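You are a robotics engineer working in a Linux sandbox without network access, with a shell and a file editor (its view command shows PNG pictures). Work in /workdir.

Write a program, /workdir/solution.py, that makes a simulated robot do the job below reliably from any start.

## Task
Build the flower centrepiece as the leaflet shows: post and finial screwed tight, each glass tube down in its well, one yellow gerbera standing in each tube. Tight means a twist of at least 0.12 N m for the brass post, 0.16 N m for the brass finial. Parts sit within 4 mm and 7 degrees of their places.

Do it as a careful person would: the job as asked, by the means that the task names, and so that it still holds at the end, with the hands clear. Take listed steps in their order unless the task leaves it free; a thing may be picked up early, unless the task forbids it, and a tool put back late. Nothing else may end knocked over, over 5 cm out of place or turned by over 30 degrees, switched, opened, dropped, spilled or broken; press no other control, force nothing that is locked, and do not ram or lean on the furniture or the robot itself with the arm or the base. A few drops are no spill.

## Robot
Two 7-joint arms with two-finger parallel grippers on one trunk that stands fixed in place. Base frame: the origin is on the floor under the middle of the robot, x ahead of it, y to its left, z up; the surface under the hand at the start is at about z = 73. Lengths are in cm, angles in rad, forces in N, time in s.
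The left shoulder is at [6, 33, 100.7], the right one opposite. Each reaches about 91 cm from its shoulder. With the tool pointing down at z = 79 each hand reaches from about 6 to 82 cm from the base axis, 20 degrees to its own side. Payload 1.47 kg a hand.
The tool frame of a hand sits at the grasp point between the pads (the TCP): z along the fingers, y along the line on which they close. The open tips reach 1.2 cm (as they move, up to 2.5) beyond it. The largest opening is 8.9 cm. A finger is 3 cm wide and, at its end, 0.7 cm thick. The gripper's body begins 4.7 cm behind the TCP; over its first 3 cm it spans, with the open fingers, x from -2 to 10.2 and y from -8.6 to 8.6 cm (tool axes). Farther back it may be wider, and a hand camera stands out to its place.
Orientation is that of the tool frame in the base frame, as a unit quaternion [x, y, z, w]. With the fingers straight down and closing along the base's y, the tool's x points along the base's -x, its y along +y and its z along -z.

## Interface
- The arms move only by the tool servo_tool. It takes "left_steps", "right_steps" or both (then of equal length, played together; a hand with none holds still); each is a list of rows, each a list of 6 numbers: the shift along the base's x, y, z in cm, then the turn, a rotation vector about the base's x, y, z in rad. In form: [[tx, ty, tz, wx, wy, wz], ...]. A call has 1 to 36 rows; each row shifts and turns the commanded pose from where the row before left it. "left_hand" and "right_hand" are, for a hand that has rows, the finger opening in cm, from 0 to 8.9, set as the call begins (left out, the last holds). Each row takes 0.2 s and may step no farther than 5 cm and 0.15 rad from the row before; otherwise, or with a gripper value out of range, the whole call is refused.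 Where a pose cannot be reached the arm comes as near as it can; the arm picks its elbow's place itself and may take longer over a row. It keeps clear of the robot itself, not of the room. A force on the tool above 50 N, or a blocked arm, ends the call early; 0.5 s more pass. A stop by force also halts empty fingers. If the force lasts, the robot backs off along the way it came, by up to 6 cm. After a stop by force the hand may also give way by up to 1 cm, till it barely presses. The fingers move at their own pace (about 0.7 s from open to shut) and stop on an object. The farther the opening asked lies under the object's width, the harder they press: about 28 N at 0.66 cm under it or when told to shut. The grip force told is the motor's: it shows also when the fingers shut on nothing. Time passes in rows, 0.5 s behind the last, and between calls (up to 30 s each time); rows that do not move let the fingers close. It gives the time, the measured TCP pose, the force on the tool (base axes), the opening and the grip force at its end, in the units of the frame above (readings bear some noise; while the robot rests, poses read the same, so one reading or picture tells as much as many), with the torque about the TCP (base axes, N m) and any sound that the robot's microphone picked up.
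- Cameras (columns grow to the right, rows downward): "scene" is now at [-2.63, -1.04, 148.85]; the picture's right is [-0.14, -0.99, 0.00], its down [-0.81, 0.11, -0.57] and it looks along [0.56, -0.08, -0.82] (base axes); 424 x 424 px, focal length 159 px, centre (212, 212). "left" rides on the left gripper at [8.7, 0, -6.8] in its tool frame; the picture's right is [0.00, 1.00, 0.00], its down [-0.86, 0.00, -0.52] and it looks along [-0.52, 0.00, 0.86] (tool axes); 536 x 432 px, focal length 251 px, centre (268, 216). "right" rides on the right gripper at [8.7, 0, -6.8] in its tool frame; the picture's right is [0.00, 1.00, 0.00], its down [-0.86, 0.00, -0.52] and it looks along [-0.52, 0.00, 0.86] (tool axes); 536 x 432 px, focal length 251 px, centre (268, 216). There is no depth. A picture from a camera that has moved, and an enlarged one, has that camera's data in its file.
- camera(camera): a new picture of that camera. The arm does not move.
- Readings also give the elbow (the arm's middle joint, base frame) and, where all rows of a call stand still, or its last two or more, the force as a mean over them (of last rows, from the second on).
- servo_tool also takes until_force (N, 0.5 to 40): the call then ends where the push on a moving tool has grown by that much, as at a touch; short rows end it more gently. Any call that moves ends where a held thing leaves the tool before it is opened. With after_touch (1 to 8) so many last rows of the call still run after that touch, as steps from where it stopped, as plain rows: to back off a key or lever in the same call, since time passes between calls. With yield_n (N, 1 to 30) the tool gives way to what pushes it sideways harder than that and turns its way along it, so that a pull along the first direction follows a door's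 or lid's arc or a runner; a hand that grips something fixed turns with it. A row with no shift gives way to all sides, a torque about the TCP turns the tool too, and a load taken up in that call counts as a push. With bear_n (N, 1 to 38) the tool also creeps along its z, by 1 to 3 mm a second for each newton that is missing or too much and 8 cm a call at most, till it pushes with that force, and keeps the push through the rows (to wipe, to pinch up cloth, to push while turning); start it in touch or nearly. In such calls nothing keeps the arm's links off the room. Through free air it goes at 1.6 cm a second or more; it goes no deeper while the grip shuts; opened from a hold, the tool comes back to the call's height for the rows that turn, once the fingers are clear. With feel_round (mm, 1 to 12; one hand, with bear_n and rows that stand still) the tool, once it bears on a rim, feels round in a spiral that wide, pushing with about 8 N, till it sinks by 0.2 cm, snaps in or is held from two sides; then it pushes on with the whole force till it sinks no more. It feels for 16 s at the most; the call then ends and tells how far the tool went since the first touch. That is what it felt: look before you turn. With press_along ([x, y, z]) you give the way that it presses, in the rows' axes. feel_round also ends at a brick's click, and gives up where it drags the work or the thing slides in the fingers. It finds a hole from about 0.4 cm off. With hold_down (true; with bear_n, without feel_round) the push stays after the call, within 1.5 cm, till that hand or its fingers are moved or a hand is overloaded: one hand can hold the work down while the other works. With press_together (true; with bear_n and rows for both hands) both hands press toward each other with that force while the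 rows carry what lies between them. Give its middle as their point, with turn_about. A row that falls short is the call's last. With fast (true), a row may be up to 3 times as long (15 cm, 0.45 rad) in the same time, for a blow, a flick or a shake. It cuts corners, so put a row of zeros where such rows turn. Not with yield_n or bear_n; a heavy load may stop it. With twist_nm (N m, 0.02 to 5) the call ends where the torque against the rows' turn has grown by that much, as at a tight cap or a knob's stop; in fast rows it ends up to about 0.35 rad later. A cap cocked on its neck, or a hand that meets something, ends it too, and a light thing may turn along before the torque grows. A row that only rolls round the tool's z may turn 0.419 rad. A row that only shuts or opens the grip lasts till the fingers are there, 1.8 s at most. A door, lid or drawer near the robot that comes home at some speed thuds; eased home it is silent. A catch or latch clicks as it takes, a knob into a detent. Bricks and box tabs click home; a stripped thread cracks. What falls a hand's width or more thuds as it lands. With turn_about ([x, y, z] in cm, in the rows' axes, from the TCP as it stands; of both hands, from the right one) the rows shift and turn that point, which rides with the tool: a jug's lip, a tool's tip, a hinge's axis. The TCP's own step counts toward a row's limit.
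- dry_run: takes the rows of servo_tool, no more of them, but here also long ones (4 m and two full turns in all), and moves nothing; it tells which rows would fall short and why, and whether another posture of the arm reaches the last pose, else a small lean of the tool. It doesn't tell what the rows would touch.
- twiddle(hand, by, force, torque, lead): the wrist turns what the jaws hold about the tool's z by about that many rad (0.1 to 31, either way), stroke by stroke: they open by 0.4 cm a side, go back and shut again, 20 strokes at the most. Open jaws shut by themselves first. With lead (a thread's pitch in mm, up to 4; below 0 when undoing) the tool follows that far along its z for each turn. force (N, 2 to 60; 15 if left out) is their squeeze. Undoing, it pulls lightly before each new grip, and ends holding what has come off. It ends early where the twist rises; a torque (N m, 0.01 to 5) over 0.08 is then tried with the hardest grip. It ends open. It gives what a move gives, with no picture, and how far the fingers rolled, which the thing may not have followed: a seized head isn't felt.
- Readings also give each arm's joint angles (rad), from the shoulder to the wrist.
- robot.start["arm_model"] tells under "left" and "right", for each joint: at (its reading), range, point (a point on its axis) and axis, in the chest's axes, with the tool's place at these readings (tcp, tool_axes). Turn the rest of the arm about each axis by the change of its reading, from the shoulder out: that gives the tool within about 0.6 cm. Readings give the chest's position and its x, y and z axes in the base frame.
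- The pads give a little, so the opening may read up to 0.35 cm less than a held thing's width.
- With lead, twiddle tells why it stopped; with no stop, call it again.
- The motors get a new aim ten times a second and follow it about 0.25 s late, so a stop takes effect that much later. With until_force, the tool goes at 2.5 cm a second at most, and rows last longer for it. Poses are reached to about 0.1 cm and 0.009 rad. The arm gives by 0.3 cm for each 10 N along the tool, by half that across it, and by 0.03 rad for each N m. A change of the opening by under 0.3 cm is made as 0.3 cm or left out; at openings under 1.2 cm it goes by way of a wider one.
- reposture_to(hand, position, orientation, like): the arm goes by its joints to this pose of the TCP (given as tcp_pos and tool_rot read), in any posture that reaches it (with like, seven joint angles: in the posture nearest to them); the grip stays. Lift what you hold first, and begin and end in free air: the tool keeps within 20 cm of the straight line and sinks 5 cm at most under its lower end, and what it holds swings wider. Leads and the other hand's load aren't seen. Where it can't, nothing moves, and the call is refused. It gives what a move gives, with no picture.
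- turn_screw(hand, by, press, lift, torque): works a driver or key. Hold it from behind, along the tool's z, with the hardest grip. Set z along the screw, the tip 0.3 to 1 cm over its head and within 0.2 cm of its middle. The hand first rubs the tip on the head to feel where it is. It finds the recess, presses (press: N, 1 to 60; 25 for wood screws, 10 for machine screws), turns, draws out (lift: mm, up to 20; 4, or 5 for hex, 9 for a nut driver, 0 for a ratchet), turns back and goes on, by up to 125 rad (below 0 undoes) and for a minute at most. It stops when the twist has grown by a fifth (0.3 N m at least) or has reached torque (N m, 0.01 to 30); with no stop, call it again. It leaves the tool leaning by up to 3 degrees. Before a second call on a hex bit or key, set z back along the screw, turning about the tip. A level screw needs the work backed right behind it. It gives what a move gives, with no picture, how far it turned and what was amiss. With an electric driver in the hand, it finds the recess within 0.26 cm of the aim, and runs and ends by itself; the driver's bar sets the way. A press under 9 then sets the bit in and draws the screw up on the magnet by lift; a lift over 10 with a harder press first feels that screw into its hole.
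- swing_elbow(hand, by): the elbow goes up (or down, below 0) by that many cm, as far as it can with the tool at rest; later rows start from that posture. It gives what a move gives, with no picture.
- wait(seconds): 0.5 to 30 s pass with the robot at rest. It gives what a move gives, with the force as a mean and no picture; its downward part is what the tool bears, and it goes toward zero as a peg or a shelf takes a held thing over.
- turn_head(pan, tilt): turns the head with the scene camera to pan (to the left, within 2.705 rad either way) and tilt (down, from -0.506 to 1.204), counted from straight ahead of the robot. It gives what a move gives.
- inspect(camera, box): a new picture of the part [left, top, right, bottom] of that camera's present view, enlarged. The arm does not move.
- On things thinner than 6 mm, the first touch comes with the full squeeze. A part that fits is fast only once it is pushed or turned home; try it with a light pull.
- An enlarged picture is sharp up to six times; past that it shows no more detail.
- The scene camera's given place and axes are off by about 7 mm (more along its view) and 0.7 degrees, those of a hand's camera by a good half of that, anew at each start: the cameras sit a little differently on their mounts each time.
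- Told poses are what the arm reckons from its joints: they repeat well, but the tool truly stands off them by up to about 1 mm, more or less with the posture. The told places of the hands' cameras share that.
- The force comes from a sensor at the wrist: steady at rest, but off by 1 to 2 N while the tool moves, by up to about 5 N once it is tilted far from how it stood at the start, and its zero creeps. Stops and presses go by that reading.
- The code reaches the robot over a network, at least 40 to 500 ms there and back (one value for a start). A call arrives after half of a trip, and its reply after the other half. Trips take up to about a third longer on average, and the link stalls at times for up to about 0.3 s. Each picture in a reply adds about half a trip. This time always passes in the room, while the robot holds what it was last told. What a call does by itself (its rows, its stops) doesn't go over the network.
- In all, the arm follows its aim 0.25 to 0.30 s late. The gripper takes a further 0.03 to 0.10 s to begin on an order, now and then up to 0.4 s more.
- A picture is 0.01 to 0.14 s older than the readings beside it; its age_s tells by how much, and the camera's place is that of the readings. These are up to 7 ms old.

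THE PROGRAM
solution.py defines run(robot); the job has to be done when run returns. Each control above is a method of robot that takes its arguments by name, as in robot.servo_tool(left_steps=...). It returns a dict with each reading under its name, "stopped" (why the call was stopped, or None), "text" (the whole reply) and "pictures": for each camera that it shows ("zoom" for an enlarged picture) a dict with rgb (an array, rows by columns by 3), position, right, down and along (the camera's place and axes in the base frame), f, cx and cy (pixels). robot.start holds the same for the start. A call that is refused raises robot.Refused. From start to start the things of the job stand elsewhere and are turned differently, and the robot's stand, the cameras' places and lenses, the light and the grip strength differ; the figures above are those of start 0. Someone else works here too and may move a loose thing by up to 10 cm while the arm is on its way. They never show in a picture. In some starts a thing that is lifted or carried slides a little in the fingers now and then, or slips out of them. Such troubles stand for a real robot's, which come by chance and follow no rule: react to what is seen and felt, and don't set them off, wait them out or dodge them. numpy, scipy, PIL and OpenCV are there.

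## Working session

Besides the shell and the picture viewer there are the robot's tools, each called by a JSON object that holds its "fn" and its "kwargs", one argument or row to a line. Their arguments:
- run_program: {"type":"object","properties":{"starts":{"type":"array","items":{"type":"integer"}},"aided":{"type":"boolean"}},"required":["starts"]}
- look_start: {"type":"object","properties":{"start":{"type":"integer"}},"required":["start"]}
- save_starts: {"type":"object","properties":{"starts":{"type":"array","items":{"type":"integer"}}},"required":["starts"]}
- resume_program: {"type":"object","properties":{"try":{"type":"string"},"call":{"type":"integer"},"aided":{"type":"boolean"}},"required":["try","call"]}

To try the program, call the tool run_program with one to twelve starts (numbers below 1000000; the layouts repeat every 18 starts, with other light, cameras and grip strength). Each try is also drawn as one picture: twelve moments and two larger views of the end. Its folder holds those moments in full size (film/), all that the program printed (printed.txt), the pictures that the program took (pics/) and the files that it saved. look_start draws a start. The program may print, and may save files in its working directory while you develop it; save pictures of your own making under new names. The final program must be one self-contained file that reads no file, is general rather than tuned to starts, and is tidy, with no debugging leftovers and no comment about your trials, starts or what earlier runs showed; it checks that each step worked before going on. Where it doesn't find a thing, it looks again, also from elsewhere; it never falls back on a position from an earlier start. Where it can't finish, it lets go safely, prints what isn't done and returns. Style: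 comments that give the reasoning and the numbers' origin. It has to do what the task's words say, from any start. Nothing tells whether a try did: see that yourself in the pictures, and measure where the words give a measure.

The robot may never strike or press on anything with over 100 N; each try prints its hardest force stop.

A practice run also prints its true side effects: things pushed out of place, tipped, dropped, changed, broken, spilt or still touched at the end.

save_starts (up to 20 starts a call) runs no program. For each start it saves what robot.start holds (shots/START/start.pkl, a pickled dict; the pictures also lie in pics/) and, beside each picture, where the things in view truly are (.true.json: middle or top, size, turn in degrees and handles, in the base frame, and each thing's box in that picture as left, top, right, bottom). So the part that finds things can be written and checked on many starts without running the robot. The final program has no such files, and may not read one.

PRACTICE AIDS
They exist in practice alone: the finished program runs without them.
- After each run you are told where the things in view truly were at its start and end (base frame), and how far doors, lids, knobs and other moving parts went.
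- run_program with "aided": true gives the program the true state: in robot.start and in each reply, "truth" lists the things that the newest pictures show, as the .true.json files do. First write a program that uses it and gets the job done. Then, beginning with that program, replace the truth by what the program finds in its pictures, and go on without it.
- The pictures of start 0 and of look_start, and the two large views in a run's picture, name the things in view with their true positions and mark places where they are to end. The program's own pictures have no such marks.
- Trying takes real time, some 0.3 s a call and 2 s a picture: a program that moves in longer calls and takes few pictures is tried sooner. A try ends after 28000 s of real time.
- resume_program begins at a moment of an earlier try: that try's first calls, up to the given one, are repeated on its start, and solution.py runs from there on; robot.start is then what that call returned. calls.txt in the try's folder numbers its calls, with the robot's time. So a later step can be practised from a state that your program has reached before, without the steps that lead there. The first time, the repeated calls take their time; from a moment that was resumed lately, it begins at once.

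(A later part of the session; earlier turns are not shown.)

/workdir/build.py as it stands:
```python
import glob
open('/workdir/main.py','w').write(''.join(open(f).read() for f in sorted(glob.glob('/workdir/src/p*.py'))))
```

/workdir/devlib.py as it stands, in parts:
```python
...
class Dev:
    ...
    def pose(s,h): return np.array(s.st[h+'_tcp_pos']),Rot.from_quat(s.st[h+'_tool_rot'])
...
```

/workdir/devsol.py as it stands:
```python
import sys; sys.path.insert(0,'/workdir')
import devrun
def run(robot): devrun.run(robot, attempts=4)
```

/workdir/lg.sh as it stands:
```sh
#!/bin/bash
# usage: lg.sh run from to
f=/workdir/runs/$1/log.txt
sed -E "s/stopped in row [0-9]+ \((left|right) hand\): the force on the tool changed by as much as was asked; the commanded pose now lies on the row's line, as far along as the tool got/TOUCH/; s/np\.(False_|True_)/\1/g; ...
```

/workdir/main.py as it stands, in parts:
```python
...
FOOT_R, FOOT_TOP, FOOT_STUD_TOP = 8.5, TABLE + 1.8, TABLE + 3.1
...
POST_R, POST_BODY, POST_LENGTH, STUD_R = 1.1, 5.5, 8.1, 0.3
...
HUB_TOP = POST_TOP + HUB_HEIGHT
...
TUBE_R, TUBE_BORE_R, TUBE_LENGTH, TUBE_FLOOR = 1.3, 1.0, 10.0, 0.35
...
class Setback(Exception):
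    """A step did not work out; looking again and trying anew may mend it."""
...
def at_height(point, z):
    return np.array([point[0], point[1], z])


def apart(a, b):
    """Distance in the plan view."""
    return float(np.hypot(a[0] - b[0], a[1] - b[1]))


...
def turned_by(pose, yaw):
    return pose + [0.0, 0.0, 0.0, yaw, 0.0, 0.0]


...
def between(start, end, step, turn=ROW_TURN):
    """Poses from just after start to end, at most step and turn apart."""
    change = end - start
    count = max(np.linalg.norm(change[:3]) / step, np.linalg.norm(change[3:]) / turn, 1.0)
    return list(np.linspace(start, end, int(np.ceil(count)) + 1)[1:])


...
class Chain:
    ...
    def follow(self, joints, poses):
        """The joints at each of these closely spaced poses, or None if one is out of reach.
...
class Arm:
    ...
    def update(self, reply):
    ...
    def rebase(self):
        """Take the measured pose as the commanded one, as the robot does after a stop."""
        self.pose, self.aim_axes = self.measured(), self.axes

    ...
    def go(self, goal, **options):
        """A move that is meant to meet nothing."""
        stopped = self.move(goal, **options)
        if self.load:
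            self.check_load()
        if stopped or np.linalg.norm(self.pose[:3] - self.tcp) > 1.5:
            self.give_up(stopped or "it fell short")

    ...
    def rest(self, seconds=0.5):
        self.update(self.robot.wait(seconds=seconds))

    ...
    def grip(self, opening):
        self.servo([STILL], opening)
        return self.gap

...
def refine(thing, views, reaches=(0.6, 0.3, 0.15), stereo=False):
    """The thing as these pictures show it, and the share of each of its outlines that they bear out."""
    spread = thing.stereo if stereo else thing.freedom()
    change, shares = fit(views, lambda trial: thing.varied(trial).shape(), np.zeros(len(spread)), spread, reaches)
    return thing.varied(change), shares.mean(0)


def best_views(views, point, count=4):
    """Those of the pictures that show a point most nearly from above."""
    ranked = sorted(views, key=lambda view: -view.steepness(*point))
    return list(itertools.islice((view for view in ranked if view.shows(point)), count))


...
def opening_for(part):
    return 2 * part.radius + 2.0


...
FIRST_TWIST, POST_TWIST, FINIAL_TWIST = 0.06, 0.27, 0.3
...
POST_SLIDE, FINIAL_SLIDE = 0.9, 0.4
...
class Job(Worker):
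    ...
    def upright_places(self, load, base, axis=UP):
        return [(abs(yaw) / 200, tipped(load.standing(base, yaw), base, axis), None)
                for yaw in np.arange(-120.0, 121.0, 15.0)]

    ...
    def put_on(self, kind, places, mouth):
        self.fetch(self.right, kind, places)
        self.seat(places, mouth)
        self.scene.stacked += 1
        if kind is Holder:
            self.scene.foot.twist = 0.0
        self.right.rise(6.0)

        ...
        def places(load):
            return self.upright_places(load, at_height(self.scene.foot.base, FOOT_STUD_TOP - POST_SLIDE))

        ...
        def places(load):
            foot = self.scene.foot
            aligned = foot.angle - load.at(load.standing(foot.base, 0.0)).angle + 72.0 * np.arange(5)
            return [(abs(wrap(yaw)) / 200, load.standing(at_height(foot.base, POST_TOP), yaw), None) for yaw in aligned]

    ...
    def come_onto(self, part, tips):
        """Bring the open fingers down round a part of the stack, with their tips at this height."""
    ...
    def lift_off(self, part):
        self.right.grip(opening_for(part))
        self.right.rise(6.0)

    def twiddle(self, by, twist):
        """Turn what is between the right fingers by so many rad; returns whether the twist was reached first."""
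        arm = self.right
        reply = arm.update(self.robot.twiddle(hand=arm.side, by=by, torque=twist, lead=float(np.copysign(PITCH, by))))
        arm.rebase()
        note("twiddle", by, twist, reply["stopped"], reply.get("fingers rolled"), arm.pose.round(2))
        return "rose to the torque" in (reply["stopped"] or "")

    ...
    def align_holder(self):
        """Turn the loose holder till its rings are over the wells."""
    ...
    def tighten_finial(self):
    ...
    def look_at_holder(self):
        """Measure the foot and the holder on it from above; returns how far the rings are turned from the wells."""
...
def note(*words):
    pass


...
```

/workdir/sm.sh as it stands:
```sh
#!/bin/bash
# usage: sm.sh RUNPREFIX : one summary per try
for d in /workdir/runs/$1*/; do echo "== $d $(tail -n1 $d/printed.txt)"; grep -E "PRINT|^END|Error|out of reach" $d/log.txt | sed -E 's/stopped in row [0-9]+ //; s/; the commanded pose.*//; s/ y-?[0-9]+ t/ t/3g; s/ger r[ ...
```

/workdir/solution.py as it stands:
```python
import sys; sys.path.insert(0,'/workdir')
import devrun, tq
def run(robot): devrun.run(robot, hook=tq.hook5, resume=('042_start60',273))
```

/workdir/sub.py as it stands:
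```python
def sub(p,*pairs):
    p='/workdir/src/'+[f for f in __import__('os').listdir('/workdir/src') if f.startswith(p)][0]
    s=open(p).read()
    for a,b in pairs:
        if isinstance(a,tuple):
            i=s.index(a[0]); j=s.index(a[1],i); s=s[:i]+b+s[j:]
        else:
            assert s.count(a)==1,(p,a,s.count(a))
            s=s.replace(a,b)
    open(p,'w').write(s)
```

```bash
cd /workdir; cat > e2.py <<'EOF'
from sub import sub
sub('p0',("TUBE_R, TUBE_BORE_R,","POST_SLIDE, FINIAL_SLIDE = 0.9, 0.4  # how far a part slides onto its stud before the thread begins\nTUBE_R, TUBE_BORE_R,"))
sub('p4',('''    def holder(self):
''','''    def seated(self, kind):
        """The post or the finial as it stands on its stud before it is screwed down."""
        return kind(at_height(self.base, FOOT_STUD_TOP - POST_SLIDE if kind is Post else STUD_TOP - FINIAL_SLIDE))

    def holder(self):
'''))
sub('p0',("POST_TOP = FOOT_TOP + POST_BODY\n","POST_TOP, STUD_TOP = FOOT_TOP + POST_BODY, FOOT_TOP + POST_LENGTH\n"))
sub('p7',('''        # A part that lies about has come off the stack.
        scene.stacked = next((index for index in range(scene.fast, scene.stacked) if parts[index]), scene.stacked)
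''','''        # A part that lies about has come off the stack.  One that slipped over its stud may have dropped onto it.
        scene.stacked = next((index for index in range(scene.fast, scene.stacked) if parts[index]), scene.stacked)
        if scene.stacked in (0, 2) and is_there(scene.foot.seated(Finial if scene.stacked else Post), views):
            scene.stacked += 1
'''))
sub('p5',('''def find_brass(''','''def is_there(part, views):
    """Whether the pictures show a brass part at just this place."""
    found, shares = refine(part, best_views(views, part.base))
    return shares[0] > 0.35 and apart(found.base, part.base) < 0.4  # it matches by 0.65, a bare stud by under 0.2


def find_brass('''))
sub('p8',(("FIRST_TWIST, POST_TWIST","ATTEMPTS, MOST"),'''FIRST_TWIST, POST_TWIST, FINIAL_TWIST = 0.05, 0.27, 0.3
LEAST_TWIST = {"post": 0.12, "finial": 0.16}
TWIST_NOISE = 0.015
LIGHT_GRIP = 8.0  # N; enough to run a free part, too little to drag a tight one back as the fingers return
PITCH = 1.0  # mm; both threads
'''),
('''        def places(load):
            return self.upright_places(load, at_height(self.scene.foot.base, FOOT_STUD_TOP - POST_SLIDE))

        self.put_on(Post, places, FOOT_STUD_TOP)
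''','''        self.put_on(Post, lambda load: self.upright_places(load, self.scene.foot.seated(Post).base), FOOT_STUD_TOP)
'''),
('''        def places(load):
            return self.upright_places(load, at_height(self.scene.foot.base, FOOT_TOP + POST_LENGTH - FINIAL_SLIDE))

        self.put_on(Finial, places, FOOT_TOP + POST_LENGTH)
''','''        self.put_on(Finial, lambda load: self.upright_places(load, self.scene.foot.seated(Finial).base), STUD_TOP)
'''),
("self.put_on(Holder, places, FOOT_TOP + POST_LENGTH)","self.put_on(Holder, places, STUD_TOP)"),
(("    def twiddle(self","    def align_holder"),'''    def twiddle(self, by, twist):
        """Turn what is between the right fingers by so many rad; returns whether the twist was reached first."""
        arm = self.right
        reply = arm.update(self.robot.twiddle(hand=arm.side, by=by, force=LIGHT_GRIP, torque=twist,
                                              lead=float(np.copysign(PITCH, by))))
        arm.rebase()
        note("twiddle", by, twist, reply["stopped"], reply.get("fingers rolled"), arm.pose.round(2))
        return "rose to the torque" in (reply["stopped"] or "")

    def run_down(self, part):
        """Run a part down its thread, some 25 to 40 rad, till it begins to bind."""
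        if not any(self.twiddle(31.0, FIRST_TWIST) for _ in range(5)):
            self.lift_off(part)
            raise Setback(f"the {part.name} does not take on its thread")

    def wrench(self, part, twist):
        """Turn a part on with the hardest grip, in small steps; returns the twist that was felt twice at rest."""
        arm = self.right
        if not arm.chain.follow(arm.joints, between(arm.pose, turned_by(arm.pose, -95.0), 1.0)):
            arm.go(turned_by(arm.pose, 100.0), opening=opening_for(part))
        arm.rest()
        zero, felt = arm.torque[2], []
        if abs(arm.grip(0.0) - 2 * part.radius) > 0.45:
            self.lift_off(part)
            raise Setback(f"the {part.name} is not between the fingers")
        # The thread binds within 45 degrees.  A weak grip slips before the full twist, and bites anew every 30.
        while len(felt) < 30 and sum(one > twist for one in felt) < 2:
            arm.go(turned_by(arm.pose, -3.0))
            arm.rest()
            felt.append(arm.torque[2] - zero)
        note("wrench", np.round(felt, 2), arm.force)
        self.lift_off(part)
        return sorted(felt)[-2]

    def tighten(self, part, tips, twist):
        """Wrench a part till its twist is known to be over the task's least."""
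        for _ in range(3):
            self.come_onto(part, tips)
            self.run_down(part)
            if self.wrench(part, twist) > LEAST_TWIST[part.name] + TWIST_NOISE:
                return
        raise Setback(f"the {part.name} does not come tight")

    def tighten_post(self):
        self.tighten(Post, FOOT_TOP + 3.0, POST_TWIST)
        self.scene.fast = 1

'''),
(("    def tighten_finial","    def look_at_holder"),'''    def tighten_finial(self):
        # The rings are checked while the finial barely binds: undoing it once it is tight would undo the post.
        for _ in range(3):
            self.come_onto(Finial, HUB_TOP + 1.1)
            self.run_down(Finial)
            self.lift_off(Finial)
            if abs(self.look_at_holder()) < 1.6:
                break
            self.come_onto(Finial, HUB_TOP + 0.9)
            fast = self.twiddle(-1.5, 0.08)  # any more twist would be tried with the hardest grip
            self.lift_off(Finial)
            if fast:
                break
            self.align_holder()
        self.tighten(Finial, HUB_TOP + 0.8, FINIAL_TWIST)
        self.scene.fast = 3
        self.look_at_holder()

'''))
EOF
python3 e2.py; python3 build.py; cp devsol.py solution.py; grep -h ^END runs/042_start*/log.txt | grep -oE "ger r[0-9.]+ z[0-9.]+ y-?[0-9]+ t[0-9]+" | awk '{print $5}' | sort | uniq -c; cat plantx.py | head -80
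```

```text
      1 t12
      4 t3
     20 t4
     15 t5
      7 t6
      3 t7
      4 t8
      1 t9
      5 t90
"""Dev experiment: plant one flower again and again with different releases."""
import numpy as np, main
from main import *
def hook_for(variants,n):
    def hook(job,spy,note):
        def truth(foot,well):
            T=job.robot.camera(camera='scene')['truth']
            tu=min((t for t in T if 'glass' in t['name']),key=lambda t:apart(t['centre'],foot.tube(well).middle))
            g=min((t for t in T if 'gerbera' in t['name']),key=lambda t:apart(t['centre'],tu['centre']))
            d=np.array(g['centre'][:2])-tu['centre'][:2]; o=heading(foot.angle+72*well)
            return 't%d r%+.1f s%+.1f z%.1f'%(g['tilt'],d@o[:2],np.cross(o,[*d,0])[2],g['centre'][2])
        def build():
            arm,scene=job.left,job.scene
            job.watch(); job.see_foot(job.right)
            job.fetch(arm,Flower,lambda load: job.flower_places(load,[0]) if load.grip.turn==0 and abs(load.grip.lean+18)<3 else [])
            for k in range(n):
                well=(k//len(variants))%5; name,V=variants[k%len(variants)]
                foot=scene.foot; out=heading(foot.angle+72*well)
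                try: job.travel(arm,job.flower_places(arm.load,[well]),legs=2)
                except NoWay: note('noway',well); continue
                arm.settle(); job.see_stem()
                pose=arm.nearest(job.flower_places(arm.load,[well]))
                y=tool_axes(*pose[3:])[:,1]; side=y*np.sign(y@out)
                d=unit(side+V.get('out',0)*out) if V.get('cage') else out
                pose=shifted(pose,V.get('bias',0)*d)
                above=TUBE_TOP+1.5-arm.load.at(pose).base[2]
                arm.go(shifted(pose,(arm.pose[2]-pose[2])*UP)); arm.go(shifted(pose,above*UP),step=2.0); arm.settle()
                st=arm.move(shifted(pose,V.get('dz',0)*UP),step=0.5,until_force=4.0)
                dz=arm.tcp[2]-pose[2]; F=arm.force.copy()
                t0=truth(foot,well)
                base=foot.flower(well).base; up=arm.pose.copy()
                arm.move(arm.unwrapped(tipped(arm.pose,base,unit(UP+np.radians(V['lean'])*d))),step=0.2,until_force=3.0)
                load=arm.load
                if V.get('cage'):
                    arm.load=None; arm.grip(V['cage']); arm.move(shifted(arm.pose,V['go']*side),step=0.1); arm.grip(2.6)
                else: job.let_go(arm)
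                arm.go(shifted(arm.pose,-3*fingers(arm.pose)),step=1.0,opening=3.8)
                note('RES',name,'well',well,'ow %4.0f'%wrap(bearing(out)-bearing(fingers(pose))),'dz %.2f'%dz,'before',t0,'AFTER',truth(foot,well))
                arm.go(shifted(up,-3*fingers(up))); arm.go(up,step=1.0); arm.grip(0.0)
                arm.load=Load(foot.flower(well),arm.measured(),load.grip); arm.load.base,arm.load.axis=load.base,load.axis
                arm.check_load()
        job.build=build
    return hook
```

{"fn": "run_program", "kwargs": {
  "starts": [60,44,59,54,58],
  "aided": true
}}

```text
start 60: the program ran to its end; ended at 1426 s after 700 calls; force stops 0; side effects: none; picture: runs/048_start60/film.png
truly, at the start (base frame, cm): marble foot middle [50.4, -9.0, 74.5], turned -8.0 degrees; five-ring tube holder middle [64.6, -36.6, 73.8], turned 166.0 degrees; glass flower tube middle [51.0, -34.3, 78.0], turned -80.0 degrees; glass flower tube middle [33.8, -39.0, 78.0], turned -178.0 degrees; glass flower tube middle [34.1, -0.8, 78.0], turned 141.0 degrees; glass flower tube middle [31.7, -28.7, 78.0], turned -107.0 degrees; glass flower tube middle [37.0, -16.3, 78.0], turned 122.0 degrees; yellow silk gerbera middle [35.3, 16.0, 75.9], turned -68.0 degrees; yellow silk gerbera middle [40.1, 22.6, 75.9], turned 112.0 degrees; yellow silk gerbera middle [46.2, 17.3, 75.9], turned -68.0 degrees; yellow silk gerbera middle [51.0, 23.9, 75.9], turned 112.0 degrees; yellow silk gerbera middle [57.2, 18.6, 75.9], turned -68.0 degrees; brass post middle [40.9, -44.6, 74.1], turned 119.0 degrees; brass finial middle [39.2, -35.9, 74.4], turned -91.0 degrees; wooden tube stand middle [49.0, -22.8, 73.8], turned -90.0 degrees;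 centrepiece leaflet middle [80.5, 0.7, 86.3], turned -104.0 degrees
truly, at the end (base frame, cm): marble foot middle [50.3, -9.0, 74.5], turned -8.0 degrees; five-ring tube holder middle [49.9, -8.6, 81.1], turned 135.0 degrees; glass flower tube middle [45.0, -11.9, 79.0], turned -80.0 degrees; glass flower tube middle [56.2, -9.9, 79.0], turned -178.0 degrees; glass flower tube middle [46.0, -4.8, 79.0], turned 138.0 degrees; glass flower tube middle [51.2, -15.0, 79.0], turned -107.0 degrees; glass flower tube middle [53.0, -3.7, 79.0], turned 137.0 degrees; yellow silk gerbera middle [53.4, -3.3, 82.6], turned -29.0 degrees; yellow silk gerbera middle [46.1, -4.3, 82.6], turned -41.0 degrees; yellow silk gerbera middle [56.8, -9.9, 82.6], turned -60.0 degrees; yellow silk gerbera middle [44.5, -12.2, 82.6], turned -39.0 degrees; yellow silk gerbera middle [51.0, -15.5, 82.6], turned -40.0 degrees; brass post middle [50.3, -9.0, 78.9], turned -139.0 degrees; brass finial middle [50.3, -9.0, 83.3], turned -166.0 degrees; crank knob middle [37.5, 42.0, 74.7], turned -90.0 degrees; spinner crank middle [37.5, 51.9, 74.4], turned -90.0 degrees
The centrepiece is built.
calls 698 pictures 97 time 1425 cpu 56

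start 44: the program ran to its end; ended at 1811 s after 827 calls; force stops 0; side effects: none; picture: runs/048_start44/film.png
truly, at the start (base frame, cm): marble foot middle [58.4, -15.7, 74.5], turned -1.0 degrees; five-ring tube holder middle [66.8, -46.0, 73.8], turned 172.0 degrees; glass flower tube middle [35.6, -52.0, 78.0], turned -133.0 degrees; glass flower tube middle [37.3, -41.7, 78.0], turned -35.0 degrees; glass flower tube middle [51.1, -43.2, 78.0], turned -9.0 degrees; glass flower tube middle [70.9, -11.6, 78.0], turned -166.0 degrees; glass flower tube middle [41.6, -19.8, 78.0], turned -53.0 degrees; yellow silk gerbera middle [43.1, 1.7, 75.9], turned -67.0 degrees; yellow silk gerbera middle [47.8, 8.3, 75.9], turned 113.0 degrees; yellow silk gerbera middle [54.0, 3.1, 75.9], turned -67.0 degrees; yellow silk gerbera middle [58.7, 9.6, 75.9], turned 113.0 degrees; yellow silk gerbera middle [64.9, 4.4, 75.9], turned -67.0 degrees; brass post middle [33.7, -36.8, 74.1], turned 176.0 degrees; brass finial middle [42.9, -45.2, 74.4], turned 174.0 degrees; wooden flower rest middle [53.7, 6.0, 74.6], turned -83.0 degrees; wooden tube stand middle [54.0, -32.8, 73.8], turned -90.0 degrees
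truly, at the end (base frame, cm): marble foot middle [58.3, -15.8, 74.5], turned -2.0 degrees; five-ring tube holder middle [57.9, -15.5, 81.1], turned 142.0 degrees; glass flower tube middle [64.4, -16.0, 79.0], turned -133.0 degrees; glass flower tube middle [60.1, -21.6, 79.0], turned -66.0 degrees; glass flower tube middle [53.4, -19.2, 79.0], turned -8.0 degrees; glass flower tube middle [60.3, -10.2, 79.0], turned -137.0 degrees; glass flower tube middle [53.5, -12.2, 79.0], turned -53.0 degrees; yellow silk gerbera middle [64.9, -15.7, 82.6], turned -40.0 degrees; yellow silk gerbera middle [60.4, -9.6, 82.6], turned -30.0 degrees; yellow silk gerbera middle [53.0, -12.3, 82.6], turned -54.0 degrees; yellow silk gerbera middle [53.0, -19.6, 82.6], turned -39.0 degrees; yellow silk gerbera middle [59.8, -22.2, 82.6], turned -50.0 degrees; brass finial middle [58.3, -15.8, 83.3], turned 82.0 degrees; crank knob middle [42.5, 32.0, 74.7], turned -90.0 degrees; spinner crank middle [42.5, 41.9, 74.4], turned -90.0 degrees; brake button middle [41.5, 51.0, 74.2], turned -90.0 degrees
The centrepiece is built.
calls 825 pictures 109 time 1809 cpu 117

start 59: the program ran to its end; ended at 1571 s after 765 calls; force stops 0; side effects: none; picture: runs/048_start59/film.png
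truly, at the start (base frame, cm): marble foot middle [54.7, -6.8, 74.5], turned -95.0 degrees; five-ring tube holder middle [63.0, -36.9, 73.8], turned 80.0 degrees; glass flower tube middle [35.4, -39.5, 78.0], turned -115.0 degrees; glass flower tube middle [69.1, -12.6, 78.0], turned 140.0 degrees; glass flower tube middle [49.5, -30.8, 78.0], turned 22.0 degrees; glass flower tube middle [71.6, -19.1, 78.0], turned -109.0 degrees; glass flower tube middle [69.6, 1.9, 78.0], turned 82.0 degrees; yellow silk gerbera middle [44.1, 17.1, 75.9], turned -74.0 degrees; yellow silk gerbera middle [49.5, 23.1, 75.9], turned 106.0 degrees; yellow silk gerbera middle [55.1, 17.1, 75.9], turned -74.0 degrees; yellow silk gerbera middle [60.5, 23.1, 75.9], turned 106.0 degrees; yellow silk gerbera middle [66.1, 17.2, 75.9], turned -74.0 degrees; brass post middle [41.2, -32.4, 74.1], turned -38.0 degrees; brass finial middle [43.4, -41.7, 74.4], turned 56.0 degrees; wooden tube stand middle [54.0, -22.8, 73.8], turned -90.0 degrees; wooden flower rest middle [55.1, 20.1, 74.6], turned -90.0 degrees
truly, at the end (base frame, cm): marble foot middle [54.7, -6.8, 74.5], turned -96.0 degrees; five-ring tube holder middle [55.1, -6.4, 81.1], turned 47.0 degrees; glass flower tube middle [60.1, -9.3, 79.0], turned -115.0 degrees; glass flower tube middle [58.7, -2.4, 79.0], turned 139.0 degrees; glass flower tube middle [54.0, -12.7, 79.0], turned 22.0 degrees; glass flower tube middle [48.8, -8.1, 79.0], turned -109.0 degrees; glass flower tube middle [51.7, -1.6, 79.0], turned 82.0 degrees; yellow silk gerbera middle [53.9, -13.3, 82.6], turned -35.0 degrees; yellow silk gerbera middle [48.3, -8.2, 82.6], turned -35.0 degrees; yellow silk gerbera middle [60.7, -9.4, 82.6], turned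 -75.0 degrees; yellow silk gerbera middle [51.8, -1.0, 82.6], turned -29.0 degrees; yellow silk gerbera middle [59.2, -2.2, 82.6], turned -76.0 degrees; brass post middle [54.7, -6.8, 78.9], turned 4.0 degrees; crank knob middle [42.5, 42.0, 74.7], turned -90.0 degrees; spinner crank middle [42.5, 51.9, 74.4], turned -90.0 degrees; brake button middle [41.5, 61.0, 74.2], turned -90.0 degrees
Setback: the left hand does not get clear.
Setback: the left hand does not get clear.
Setback: the left hand does not get clear.
Setback: the left hand does not get clear.
Not done: last look.
calls 763 pictures 98 time 1569 cpu 62

start 54: the program ran to its end; ended at 1476 s after 816 calls; force stops 0; side effects: none; picture: runs/048_start54/film.png
truly, at the start (base frame, cm): marble foot middle [49.5, -6.4, 74.5], turned 6.0 degrees; five-ring tube holder middle [61.9, -39.1, 73.8], turned -151.0 degrees; glass flower tube middle [42.0, -30.4, 78.0], turned -15.0 degrees; glass flower tube middle [36.4, -14.8, 78.0], turned -39.0 degrees; glass flower tube middle [33.1, -2.3, 78.0], turned 4.0 degrees; glass flower tube middle [33.2, -28.6, 78.0], turned -178.0 degrees; glass flower tube middle [62.5, -8.7, 78.0], turned 22.0 degrees; yellow silk gerbera middle [42.8, 19.8, 75.9], turned -86.0 degrees; yellow silk gerbera middle [49.4, 24.5, 75.9], turned 94.0 degrees; yellow silk gerbera middle [53.6, 17.5, 75.9], turned -86.0 degrees; yellow silk gerbera middle [60.1, 22.3, 75.9], turned 94.0 degrees; yellow silk gerbera middle [64.3, 15.3, 75.9], turned -86.0 degrees; brass post middle [41.1, -38.1, 74.1], turned -136.0 degrees; brass finial middle [32.7, -39.3, 74.4], turned 166.0 degrees; wooden tube stand middle [49.0, -22.8, 73.8], turned -90.0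 degrees; wooden flower rest middle [54.2, 20.5, 74.6], turned -102.0 degrees
truly, at the end (base frame, cm): marble foot middle [49.6, -6.4, 74.5], turned 5.0 degrees; five-ring tube holder middle [49.2, -6.9, 81.1], turned -138.0 degrees; glass flower tube middle [45.1, -10.4, 79.0], turned -15.0 degrees; glass flower tube middle [50.8, -0.6, 79.0], turned -39.0 degrees; glass flower tube middle [44.4, -3.4, 79.0], turned 4.0 degrees; glass flower tube middle [52.0, -12.0, 79.0], turned 152.0 degrees; glass flower tube middle [55.6, -5.9, 79.0], turned 20.0 degrees; yellow silk gerbera middle [45.0, -11.0, 82.6], turned -35.0 degrees; yellow silk gerbera middle [43.9, -3.5, 82.5], turned -48.0 degrees; yellow silk gerbera middle [56.1, -5.7, 82.6], turned -46.0 degrees; yellow silk gerbera middle [51.2, -0.1, 82.6], turned -39.0 degrees; yellow silk gerbera middle [52.1, -12.5, 82.6], turned -30.0 degrees; brass post middle [49.6, -6.4, 78.9], turned -48.0 degrees; brass finial middle [49.6, -6.4, 83.3], turned 130.0 degrees; crank knob middle [37.5, 42.0, 74.7], turned -90.0 degrees; spinner crank middle [37.5, 51.9, 74.4], turned -90.0 degrees
Setback: the post slipped out of the fingers.
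The centrepiece is built.
calls 814 pictures 122 time 1475 cpu 73

start 58: the program ran to its end; ended at 1460 s after 695 calls; force stops 0; side effects: none; picture: runs/048_start58/film.png
truly, at the start (base frame, cm): marble foot middle [48.4, -12.7, 74.5], turned -7.0 degrees; five-ring tube holder middle [53.0, -47.0, 73.8], turned 177.0 degrees; glass flower tube middle [34.5, -41.2, 78.0], turned 87.0 degrees; glass flower tube middle [35.3, -5.3, 78.0], turned -81.0 degrees; glass flower tube middle [33.9, -19.8, 78.0], turned -137.0 degrees; glass flower tube middle [69.9, -46.3, 78.0], turned 21.0 degrees; glass flower tube middle [61.3, -8.3, 78.0], turned 72.0 degrees; yellow silk gerbera middle [34.4, 10.0, 75.9], turned -70.0 degrees; yellow silk gerbera middle [39.4, 16.4, 75.9], turned 110.0 degrees; yellow silk gerbera middle [45.3, 10.9, 75.9], turned -70.0 degrees; yellow silk gerbera middle [50.4, 17.2, 75.9], turned 110.0 degrees; yellow silk gerbera middle [56.3, 11.7, 75.9], turned -70.0 degrees; brass post middle [42.0, -43.6, 74.1], turned 98.0 degrees; brass finial middle [35.9, -34.7, 74.4], turned 145.0 degrees; wooden flower rest middle [45.1, 13.8, 74.6], turned -86.0 degrees; wooden tube stand middle [49.0, -27.8, 73.8], turned -90.0 degrees
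truly, at the end (base frame, cm): marble foot middle [48.4, -12.7, 74.5], turned -7.0 degrees; five-ring tube holder middle [47.8, -12.9, 81.1], turned -151.0 degrees; glass flower tube middle [49.5, -18.6, 79.0], turned 87.0 degrees; glass flower tube middle [44.0, -8.6, 79.0], turned -81.0 degrees; glass flower tube middle [43.1, -15.6, 79.0], turned -137.0 degrees; glass flower tube middle [54.4, -13.4, 79.0], turned 7.0 degrees; glass flower tube middle [50.9, -7.2, 79.0], turned -4.0 degrees; yellow silk gerbera middle [42.6, -15.9, 82.6], turned -40.0 degrees; yellow silk gerbera middle [43.4, -8.5, 82.6], turned -50.0 degrees; yellow silk gerbera middle [49.4, -19.2, 82.6], turned -30.0 degrees; yellow silk gerbera middle [51.0, -6.7, 82.6], turned -35.0 degrees; yellow silk gerbera middle [54.9, -13.4, 82.6], turned -70.0 degrees; brass post middle [48.4, -12.7, 78.9], turned 12.0 degrees; brass finial middle [48.4, -12.7, 83.3], turned 47.0 degrees; crank knob middle [37.5, 37.0, 74.7], turned -90.0 degrees; spinner crank middle [37.5, 46.9, 74.4], turned -90.0 degrees
The centrepiece is built.
calls 693 pictures 100 time 1459 cpu 70
```

```bash
cd /workdir; ./sm.sh 048; for s in 60 44 59 54 58; do echo == $s; W=260 ./lg.sh 048_start$s | grep -E "twiddle|wrench" | grep -v "twiddle:" | sed 's/the twist at the wrist//; s/to the torque asked for//' | head -20; done; W=220 ./lg.sh 048_start59 | tail -40
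```

```text
== /workdir/runs/048_start44/ calls 825 pictures 109 time 1809 cpu 117
#825 t1809 v109 PRINT The centrepiece is built. 
END fin r0.0 z83.3 y84 t0; pos r0.0 z78.9 y-86 t0; hol r0.5 z81.1 t0; T T T T T foo r0.0 z74.5 t0; g4; g4; g4; g4; g4;
== /workdir/runs/048_start54/ calls 814 pictures 122 time 1475 cpu 73
#152 t253 v36 PRINT Setback: the post slipped out of the fingers. 
#814 t1475 v122 PRINT The centrepiece is built. 
END fin r0.0 z83.3 y125 t0; pos r0.0 z78.9 y-53 t0; hol r0.6 z81.1 t0; T T T T T foo r0.0 z74.5 t0; g5; g8; g4; g4; g4;
== /workdir/runs/048_start58/ calls 693 pictures 100 time 1459 cpu 70
#693 t1459 v100 PRINT The centrepiece is built. 
END fin r0.0 z83.3 y54 t0; pos r0.0 z78.9 y19 t0; hol r0.6 z81.1 t0; T T T T T foo r0.0 z74.5 t0; g5; g4; g5; g5; g5;
== /workdir/runs/048_start59/ calls 763 pictures 98 time 1569 cpu 62
   #729 servo_tool: left hand out of reach, approached as far as the arm can: row 16 (row 16: joint 5, 6 at its end (1 is at the shoulder); short by 0.4 cm and 0.122 rad)
   #730 servo_tool: left hand out of reach, approached as far as the arm can: row 1 (row 1: joint 5, 6 at its end (1 is at the shoulder); short by 0.4 cm and 0.122 rad)
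   #731 servo_tool: left hand out of reach, approached as far as the arm can: row 1 (row 1: joint 5, 6 at its end (1 is at the shoulder); short by 0.4 cm and 0.122 rad)
   #732 servo_tool: left hand out of reach, approached as far as the arm can: row 1 (row 1: joint 5, 6 at its end (1 is at the shoulder); short by 0.4 cm and 0.122 rad)
   #733 servo_tool: left hand out of reach, approached as far as the arm can: row 1 (row 1: joint 5, 6 at its end (1 is at the shoulder); short by 0.4 cm and 0.122 rad)
   #734 servo_tool: left hand out of reach, approached as far as the arm can: row 1 (row 1: joint 5, 6 at its end (1 is at the shoulder); short by 0.4 cm and 0.122 rad)
   #735 servo_tool: left hand out of reach, approached as far as the arm can: row 1 (row 1: joint 5, 6 at its end (1 is at the shoulder); short by 0.5 cm and 0.122 rad)
   #736 servo_tool: left hand out of reach, approached as far as the arm can: row 1 (row 1: joint 5, 6 at its end (1 is at the shoulder); short by 0.5 cm and 0.122 rad)
   #737 servo_tool: left hand out of reach, approached as far as the arm can: row 1 (row 1: joint 5, 6 at its end (1 is at the shoulder); short by 0.6 cm and 0.122 rad)
   #738 servo_tool: left hand out of reach, approached as far as the arm can: row 1 (row 1: joint 5, 6 at its end (1 is at the shoulder); short by 0.6 cm and 0.122 rad)
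#738 t1528 v98 PRINT Setback: the left hand does not get clear. 
   #740 servo_tool: left hand out of reach, approached as far as the arm can: row 2 (row 2: joint 5, 6 at its end (1 is at the shoulder); short by 3.5 cm and 0.0 rad)
   #741 servo_tool: left hand out of reach, approached as far as the arm can: row 1 (row 1: joint 5, 6 at its end (1 is at the shoulder); short by 2.9 cm and 0.052 rad)
   #742 servo_tool: left hand out of reach, approached as far as the arm can: row 1 (row 1: joint 5, 6 at its end (1 is at the shoulder); short by 2.4 cm and 0.07 rad)
   #743 servo_tool: left hand out of reach, approached as far as the arm can: row 1 (row 1: joint 5, 6 at its end (1 is at the shoulder); short by 2.1 cm and 0.087 rad)
   #744 servo_tool: left hand out of reach, approached as far as the arm can: row 1 (row 1: joint 5, 6 at its end (1 is at the shoulder); short by 2.0 cm and 0.087 rad)
#744 t1538 v98 PRINT Setback: the left hand does not get clear. 
   #746 servo_tool: left hand out of reach, approached as far as the arm can: row 1 (row 1: joint 5, 6 at its end (1 is at the shoulder); short by 1.0 cm and 0.0 rad)
   #747 servo_tool: left hand out of reach, approached as far as the arm can: row 1 (row 1: joint 5, 6 at its end (1 is at the shoulder); short by 2.3 cm and 0.052 rad)
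   #748 servo_tool: left hand out of reach, approached as far as the arm can: row 1 (row 1: joint 5, 6 at its end (1 is at the shoulder); short by 2.5 cm and 0.087 rad)
   #749 servo_tool: left hand out of reach, approached as far as the arm can: row 1 (row 1: joint 5, 6 at its end (1 is at the shoulder); short by 2.4 cm and 0.105 rad)
   #750 servo_tool: left hand out of reach, approached as far as the arm can: row 1 (row 1: joint 5, 6 at its end (1 is at the shoulder); short by 2.5 cm and 0.105 rad)
#750 t1545 v98 PRINT Setback: the left hand does not get clear. 
   #752 servo_tool: left hand out of reach, approached as far as the arm can: row 1 (row 1: joint 5, 6 at its end (1 is at the shoulder); short by 2.0 cm and 0.0 rad)
   #753 servo_tool: left hand out of reach, approached as far as the arm can: row 1 (row 1: joint 5, 6 at its end (1 is at the shoulder); short by 3.0 cm and 0.087 rad)
   #754 servo_tool: left hand out of reach, approached as far as the arm can: row 1 (row 1: joint 5, 6 at its end (1 is at the shoulder); short by 2.3 cm and 0.087 rad)
   #755 servo_tool: left hand out of reach, approached as far as the arm can: row 1 (row 1: joint 5, 6 at its end (1 is at the shoulder); short by 2.4 cm and 0.105 rad)
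   #756 servo_tool: left hand out of reach, approached as far as the arm can: row 1 (row 1: joint 5, 6 at its end (1 is at the shoulder); short by 2.4 cm and 0.105 rad)
#756 t1552 v98 PRINT Setback: the left hand does not get clear. 
   #758 servo_tool: left hand out of reach, approached as far as the arm can: row 1 (row 1: joint 5, 6 at its end (1 is at the shoulder); short by 1.2 cm and 0.0 rad)
#763 t1569 v98 PRINT Not done: last look. 
END fin r0.0 z83.3 y65 t0; pos r0.0 z78.9 y100 t0; hol r0.6 z81.1 t0; T T T T T foo r0.0 z74.5 t0; g4; g4; g4; g4; g4;
== /workdir/runs/048_start60/ calls 698 pictures 97 time 1425 cpu 56
#698 t1425 v97 PRINT The centrepiece is built. 
END fin r0.0 z83.3 y-158 t0; pos r0.0 z78.9 y-131 t0; hol r0.6 z81.1 t0; T T T T T foo r0.0 z74.5 t0; g4; g5; g4; g4; g4;
== 60
#166 v38 twiddle 31.0 0.05 None 17.802 [ 50.33 -9.05 79.9 -120.77 0.11 0.2 ] 
#167 v38 twiddle 31.0 0.05  rose  6.912 [50.32 -9. 79.73 75.62 0.13 -0.39] 
#229 v38 wrench [0.09 0.09 0.13 0.15 0.16 0.16 0.16 0.18 0.17 0.15 0.12 0.1 0.07 0.06 0.11 0.18 0.18 0.19 0.14 0.14 0.1 0.04 0.17 0.15 0.18 0.13 0.11 0.09 0.02 0.14] [ 0.1 0.2 -0.3] 
#298 v48 twiddle 31.0 0.05 None 17.977 [ 50.29 -9.03 85.09 -130.56 -0. -0. ] 
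#299 v48 twiddle 31.0 0.05 None 15.708 [ 50.35 -8.97 84.92 -131.33 -0.94 0.43] 
#300 v48 twiddle 31.0 0.05  rose  3.386 [ 50.3 -9.04 84.95 -56.21 -0.24 1.17] 
#312 v50 twiddle 31.0 0.05  rose  0.0 [50.3 -9.02 85.22 -0.11 -0.11 -0. ] 
#374 v50 wrench [0.05 0.06 0.06 0.07 0.07 0.11 0.12 0.12 0.17 0.18 0.23 0.18 0.17 0.14 0.13 0.12 0.1 0.06 0.08 0.16 0.18 0.19 0.18 0.15 0.17 0.12 0.12 0.11 0.03 0.12] [ 0.4 0.2 -0.3] 
== 44
#248 v47 twiddle 31.0 0.05 None 18.675 [ 58.37 -15.78 79.93 -170.13 0.45 -0.15] 
#249 v47 twiddle 31.0 0.05  rose  5.411 [ 58.33 -15.76 79.87 -103.49 -0.07 -0.09] 
#312 v47 wrench [0.12 0.16 0.14 0.15 0.12 0.16 0.19 0.22 0.16 0.27 0.23 0.21 0.15 0.15 0.13 0.09 0.21 0.2 0.19 0.19 0.19 0.11 0.11 0.2 0.23 0.22 0.23 0.15 0.18 0.08] [ 0. -0.1 0. ] 
#388 v57 twiddle 31.0 0.05 None 18.675 [ 58.38 -15.79 85.35 -170.48 0.12 0.1 ] 
#389 v57 twiddle 31.0 0.05 None 15.708 [ 58.28 -15.78 85.18 -171.28 0.17 -0.82] 
#390 v57 twiddle 31.0 0.05  rose  3.211 [ 58.32 -15.78 85.19 -15.63 -0.45 0.75] 
#405 v59 twiddle 31.0 0.05  rose  0.017 [ 58.39 -15.79 85.21 -0.57 0.46 0.23] 
#467 v59 wrench [0.06 0.06 0.07 0.08 0.09 0.11 0.13 0.16 0.14 0.13 0.12 0.09 0.06 0.13 0.17 0.21 0.23 0.25 0.19 0.21 0.17 0.18 0.13 0.14 0.12 0.06 0.16 0.22 0.27 0.23] [-2.3 -0.1 0.4] 
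== 59
#194 v41 twiddle 31.0 0.05 None 18.5 [ 54.71 -6.83 80.08 -160.3 -0.02 -0.11] 
#195 v41 twiddle 31.0 0.05  rose  5.411 [ 54.67 -6.84 79.98 -100.39 -0.72 -0.15] 
#258 v41 wrench [0.08 0.11 0.05 0.13 0.12 0.18 0.14 0.18 0.18 0.23 0.25 0.2 0.15 0.13 0.1 0.07 0.17 0.23 0.21 0.16 0.15 0.09 0.07 0.1 0.22 0.26 0.25 0.18 0.12 0.11] [-1.1 -2.5 0.9] 
#334 v51 twiddle 31.0 0.05 None 18.5 [ 54.66 -6.8 85.24 -160.08 0.47 0.03] 
#335 v51 twiddle 31.0 0.05 None 15.708 [ 54.57 -6.85 85.07 -160.55 0.43 -0.89] 
#336 v51 twiddle 31.0 0.05  rose  4.067 [54.71 -6.81 85.03 10.9 -0.85 0.77] 
#348 v53 twiddle 31.0 0.05  rose  0.017 [54.7 -6.83 85.24 -0.57 -0.11 -0. ] 
#410 v53 wrench [0.05 0.07 0.07 0.09 0.09 0.08 0.07 0.01 0.1 0.11 0.16 0.16 0.2 0.21 0.26 0.22 0.2 0.18 0.19 0.16 0.14 0.1 0.04 0.14 0.23 0.25 0.23 0.23 0.18 0.25] [0.8 1.6 0.2] 
== 54
#264 v63 twiddle 31.0 0.05 None 18.5 [ 49.55 -6.43 80.02 -160.66 -0.08 -0.45] 
#265 v63 twiddle 31.0 0.05  rose  5.411 [ 49.53 -6.5 79.94 -100.62 -0.48 -0.04] 
#328 v63 wrench [0.09 0.12 0.13 0.18 0.2 0.2 0.23 0.19 0.12 0.12 0.15 0.2 0.23 0.23 0.15 0.15 0.11 0.06 0.15 0.23 0.24 0.17 0.19 0.12 0.12 0.1 0.19 0.27 0.2 0.22] [0.7 2.4 0. ] 
#407 v73 twiddle 31.0 0.05 None 17.977 [ 49.54 -6.44 85.29 -130.61 -0.78 0.23] 
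#408 v73 twiddle 31.0 0.05 None 15.708 [ 49.48 -6.51 85.18 -130.97 -0.59 0.65] 
#409 v73 twiddle 31.0 0.05  rose  3.595 [49.51 -6.48 85.12 56.97 0.58 -1.1 ] 
#422 v75 twiddle 31.0 0.05  rose  0.017 [49.63 -6.45 85.19 -0.57 -0.12 0.11] 
#484 v75 wrench [0.05 0.06 0.07 0.08 0.11 0.12 0.15 0.17 0.22 0.21 0.27 0.29 0.25 0.23 0.2 0.2 0.15 0.14 0.12 0.09 0.2 0.25 0.3 0.25 0.23 0.21 0.18 0.16 0.14 0.1 ] [-3.5 -1.1 -0.3] 
== 58
#196 v41 twiddle 31.0 0.05 None 17.977 [ 48.39 -12.7 79.94 -129.94 -0.45 -0.42] 
#197 v41 twiddle 31.0 0.05  rose  6.074 [ 48.36 -12.72 79.83 -99.82 -0.6 0.36] 
#218 v41 wrench [0.08 0.12 0.13 0.17 0.18 0.18 0.26 0.29 0.32] [-2.1 0.5 -0.2] 
#298 v51 twiddle 31.0 0.05 None 18.675 [ 48.33 -12.71 85.3 -170.13 -0.04 -0.46] 
#299 v51 twiddle 31.0 0.05 None 15.708 [ 48.31 -12.7 84.98 -170.24 -0.02 -0.23] 
#300 v51 twiddle 31.0 0.05  rose  2.321 [ 48.35 -12.71 84.94 -112.17 0.16 0.03] 
#314 v53 twiddle 31.0 0.05  rose  0.017 [ 48.32 -12.68 85.24 -0.46 -0. 0.11] 
#358 v53 wrench [0.04 0.04 0.05 0.07 0.07 0.08 0.09 0.11 0.16 0.19 0.19 0.16 0.15 0.14 0.1 0.26 0.23 0.26 0.27 0.34 0.34] [1.3 1.9 0.1] 
 #737 servo_tool: left hand out of reach, approached as far as the arm can: row 1 (row 1: joint 5, 6 at its end (1 is at the shoulder); short by 0.6 cm and 0.122 rad)
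 #738 servo_tool: left hand out of reach, approached as far as the arm can: row 1 (row 1: joint 5, 6 at its end (1 is at the shoulder); short by 0.6 cm and 0.122 rad)
#738 v98 PRINT Setback: the left hand does not get clear. 
#739 v98 feel home [ 44. 4. 108. 44. -73. 2.] 
 #740 servo_tool: left hand out of reach, approached as far as the arm can: row 2 (row 2: joint 5, 6 at its end (1 is at the shoulder); short by 3.5 cm and 0.0 rad)
#740 v98 feel home [ 44. 9. 108. 38. -62. 2.] 
 #741 servo_tool: left hand out of reach, approached as far as the arm can: row 1 (row 1: joint 5, 6 at its end (1 is at the shoulder); short by 2.9 cm and 0.052 rad)
#741 v98 feel home [ 43. 14. 108. 31. -51. 1.] 
 #742 servo_tool: left hand out of reach, approached as far as the arm can: row 1 (row 1: joint 5, 6 at its end (1 is at the shoulder); short by 2.4 cm and 0.07 rad)
#742 v98 feel home [ 42. 25. 108. 18. -29. 1.] 
 #743 servo_tool: left hand out of reach, approached as far as the arm can: row 1 (row 1: joint 5, 6 at its end (1 is at the shoulder); short by 2.1 cm and 0.087 rad)
#743 v98 feel home [ 40. 40. 108. 0. 0. 0.] 
 #744 servo_tool: left hand out of reach, approached as far as the arm can: row 1 (row 1: joint 5, 6 at its end (1 is at the shoulder); short by 2.0 cm and 0.087 rad)
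#744 v98 PRINT Setback: the left hand does not get clear. 
#745 v98 feel home [ 43. 7. 108. 42. -66. 1.] 
 #746 servo_tool: left hand out of reach, approached as far as the arm can: row 1 (row 1: joint 5, 6 at its end (1 is at the shoulder); short by 1.0 cm and 0.0 rad)
#746 v98 feel home [ 43. 12. 108. 36. -56. 1.] 
 #747 servo_tool: left hand out of reach, approached as far as the arm can: row 1 (row 1: joint 5, 6 at its end (1 is at the shoulder); short by 2.3 cm and 0.052 rad)
#747 v98 feel home [ 42. 17. 108. 29. -46. 1.] 
 #748 servo_tool: left hand out of reach, approached as far as the arm can: row 1 (row 1: joint 5, 6 at its end (1 is at the shoulder); short by 2.5 cm and 0.087 rad)
#748 v98 feel home [ 41. 26. 108. 17. -27. 0.] 
 #749 servo_tool: left hand out of reach, approached as far as the arm can: row 1 (row 1: joint 5, 6 at its end (1 is at the shoulder); short by 2.4 cm and 0.105 rad)
#749 v98 feel home [ 40. 40. 108. 0. 0. 0.] 
 #750 servo_tool: left hand out of reach, approached as far as the arm can: row 1 (row 1: joint 5, 6 at its end (1 is at the shoulder); short by 2.5 cm and 0.105 rad)
#750 v98 PRINT Setback: the left hand does not get clear. 
#751 v98 feel home [ 42. 8. 108. 42. -63. 0.] 
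 #752 servo_tool: left hand out of reach, approached as far as the arm can: row 1 (row 1: joint 5, 6 at its end (1 is at the shoulder); short by 2.0 cm and 0.0 rad)
#752 v98 feel home [ 42. 13. 108. 35. -54. 0.] 
 #753 servo_tool: left hand out of reach, approached as far as the arm can: row 1 (row 1: joint 5, 6 at its end (1 is at the shoulder); short by 3.0 cm and 0.087 rad)
#753 v98 feel home [ 41. 18. 108. 29. -44. 0.] 
 #754 servo_tool: left hand out of reach, approached as far as the arm can: row 1 (row 1: joint 5, 6 at its end (1 is at the shoulder); short by 2.3 cm and 0.087 rad)
#754 v98 feel home [ 41. 27. 108. 17. -25. 0.] 
 #755 servo_tool: left hand out of reach, approached as far as the arm can: row 1 (row 1: joint 5, 6 at its end (1 is at the shoulder); short by 2.4 cm and 0.105 rad)
#755 v98 feel home [ 40. 40. 108. 0. 0. 0.] 
 #756 servo_tool: left hand out of reach, approached as far as the arm can: row 1 (row 1: joint 5, 6 at its end (1 is at the shoulder); short by 2.4 cm and 0.105 rad)
#756 v98 PRINT Setback: the left hand does not get clear. 
#757 v98 feel home [ 41. 10. 108. 41. -60. -0.] 
 #758 servo_tool: left hand out of reach, approached as far as the arm can: row 1 (row 1: joint 5, 6 at its end (1 is at the shoulder); short by 1.2 cm and 0.0 rad)
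#763 v98 PRINT Not done: last look. 
END fin r0.0 z83.3 y65 t0; pos r0.0 z78.9 y100 t0; hol r0.6 z81.1 y-1 t0; tub r6.0 z79.0 y-19 t0; tub r5.9 z79.0 y-125 t0; tub r5.9 z79.0 y118 t0; tub r6.0 z79.0 y-13 t0; tub r6.0 z79.0 y178 t0; foo r0.0 z74.5 y0 t0; ger
```

```bash
cd /workdir; W=200 ./lg.sh 048_start59 660 732; sed -n '700,731p' runs/048_start59/calls.txt | cut -c1-260
```

```text
#661 v91 see flower [49.62 14.97 75.85] [-0. 1. 0.] [0.96 0.85] TRUE [49.5, 23.1, 75.9] yaw 106.0 tilt 90 z [73.0, 78.7]
#661 v91 grip flower [ 11.9 1.6 0. -17.78 0. 2.6 0. ] 
#666 v92 see flower [49.56 14.93 75.67] [-0.01 1. -0.01] [0.79 0.83] TRUE [49.5, 23.1, 75.9] yaw 106.0 tilt 90 z [73.0, 78.7]
#671 v92 gripped 0.61 [-0.04 0.03 -0.04] [ 0.6 -0.8 0. ] 
#678 v93 stem [ 0.09 -0.3 0.01] [[0.92 0.83]] est [ 48.85 -7.89 100.98] TRUE [48.7, -7.8, 100.9] yaw -35.0 tilt 0 z [92.7, 109.2]
#683 v93 plant [0.02 0. 0.12] [ 47.8 -7.2 86.7 -35. 72. 0. ] [0.9 0.9 1.5] est [48.82 -7.91 82.79] TRUE [48.9, -7.9, 82.6] yaw -35.0 tilt 0 z [74.4, 90.8]
#693 v94 head [1.] (-0.8,-6.5 t4) (-6.4,-1.4 t4) (6.0,-2.6 t4) (4.5,4.6 t4)
#693 v94 STEP flower 5 
#695 v95 foot [54.68 -6.76 73. ] 47.1 0.06867908864695477 [0.4 0.31 0.65 0.5 0.65 0.5 0.44 0.27 0.65 0.79 0.17] TRUE [54.7, -6.8, 74.5] yaw -96.0 tilt 0 z [73.0, 76.1]
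#699 v96 see flower [60.59 15.01 75.81] [-0. 1. 0.] [0.96 0.88] TRUE [60.5, 23.1, 75.9] yaw 106.0 tilt 90 z [73.0, 78.7]
#699 v96 grip flower [ 11.9 1.6 180. 17.82 0. 2.6 0. ] 
#704 v97 see flower [60.62 15.03 75.88] [-0.01 1. 0. ] [0.94 0.83] TRUE [60.5, 23.1, 75.9] yaw 106.0 tilt 90 z [73.0, 78.7]
#710 v97 gripped 0.61 [ 0.02 0.01 -0.06] [ 0.4 -0.7 0. ] 
#717 v98 stem [-0.1 -0.02 0. ] [[0.96 0.92]] est [ 51.77 -1.45 101.02] TRUE [51.8, -1.4, 100.9] yaw -30.0 tilt 0 z [92.7, 109.2]
#723 v98 plant [ 0.05 -0.08 0.1 ] [ 50.5 -0.8 86.7 -210. -72.3 0. ] [0.4 0.4 1.4] est [51.82 -1.6 82.72] TRUE [51.9, -1.6, 82.6] yaw -29.0 tilt 0 z [74.4, 90.8]
#728 v98 feel home [ 45. 3. 108. -210. -73. 2.] 
 #729 servo_tool: left hand out of reach, approached as far as the arm can: row 16 (row 16: joint 5, 6 at its end (1 is at the shoulder); short by 0.4 cm and 0.122 rad)
 #730 servo_tool: left hand out of reach, approached as far as the arm can: row 1 (row 1: joint 5, 6 at its end (1 is at the shoulder); short by 0.4 cm and 0.122 rad)
#730 v98 feel home [ 45. 9. 108. -233. -62. 2.] 
 #731 servo_tool: left hand out of reach, approached as far as the arm can: row 1 (row 1: joint 5, 6 at its end (1 is at the shoulder); short by 0.4 cm and 0.122 rad)
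 #732 servo_tool: left hand out of reach, approached as far as the arm can: row 1 (row 1: joint 5, 6 at its end (1 is at the shoulder); short by 0.4 cm and 0.122 rad)
#732 v98 feel home [ 44. 14. 108. -255. -51. 2.] 
700 1456.4 s servo_tool
701 1459.9 s servo_tool
702 1461.7 s servo_tool
703 1463.3 s wait
704 1463.6 s inspect
705 1465.2 s servo_tool
706 1467.8 s servo_tool
707 1469.3 s servo_tool
708 1470.8 s servo_tool
709 1472.1 s servo_tool
710 1473.9 s servo_tool
711 1477.2 s servo_tool
712 1482.7 s servo_tool
713 1484.4 s servo_tool
714 1485.9 s servo_tool
715 1487.4 s servo_tool
716 1488.8 s wait
717 1489.3 s inspect
718 1490.8 s servo_tool
719 1492.6 s servo_tool
720 1494.2 s servo_tool
721 1495.7 s servo_tool
722 1497.3 s servo_tool
723 1502.9 s servo_tool
724 1504.5 s servo_tool
725 1505.8 s servo_tool
726 1507.8 s servo_tool
727 1509.2 s servo_tool
728 1511.5 s servo_tool
729 1517.6 s servo_tool
730 1518.8 s servo_tool
731 1519.9 s servo_tool
```

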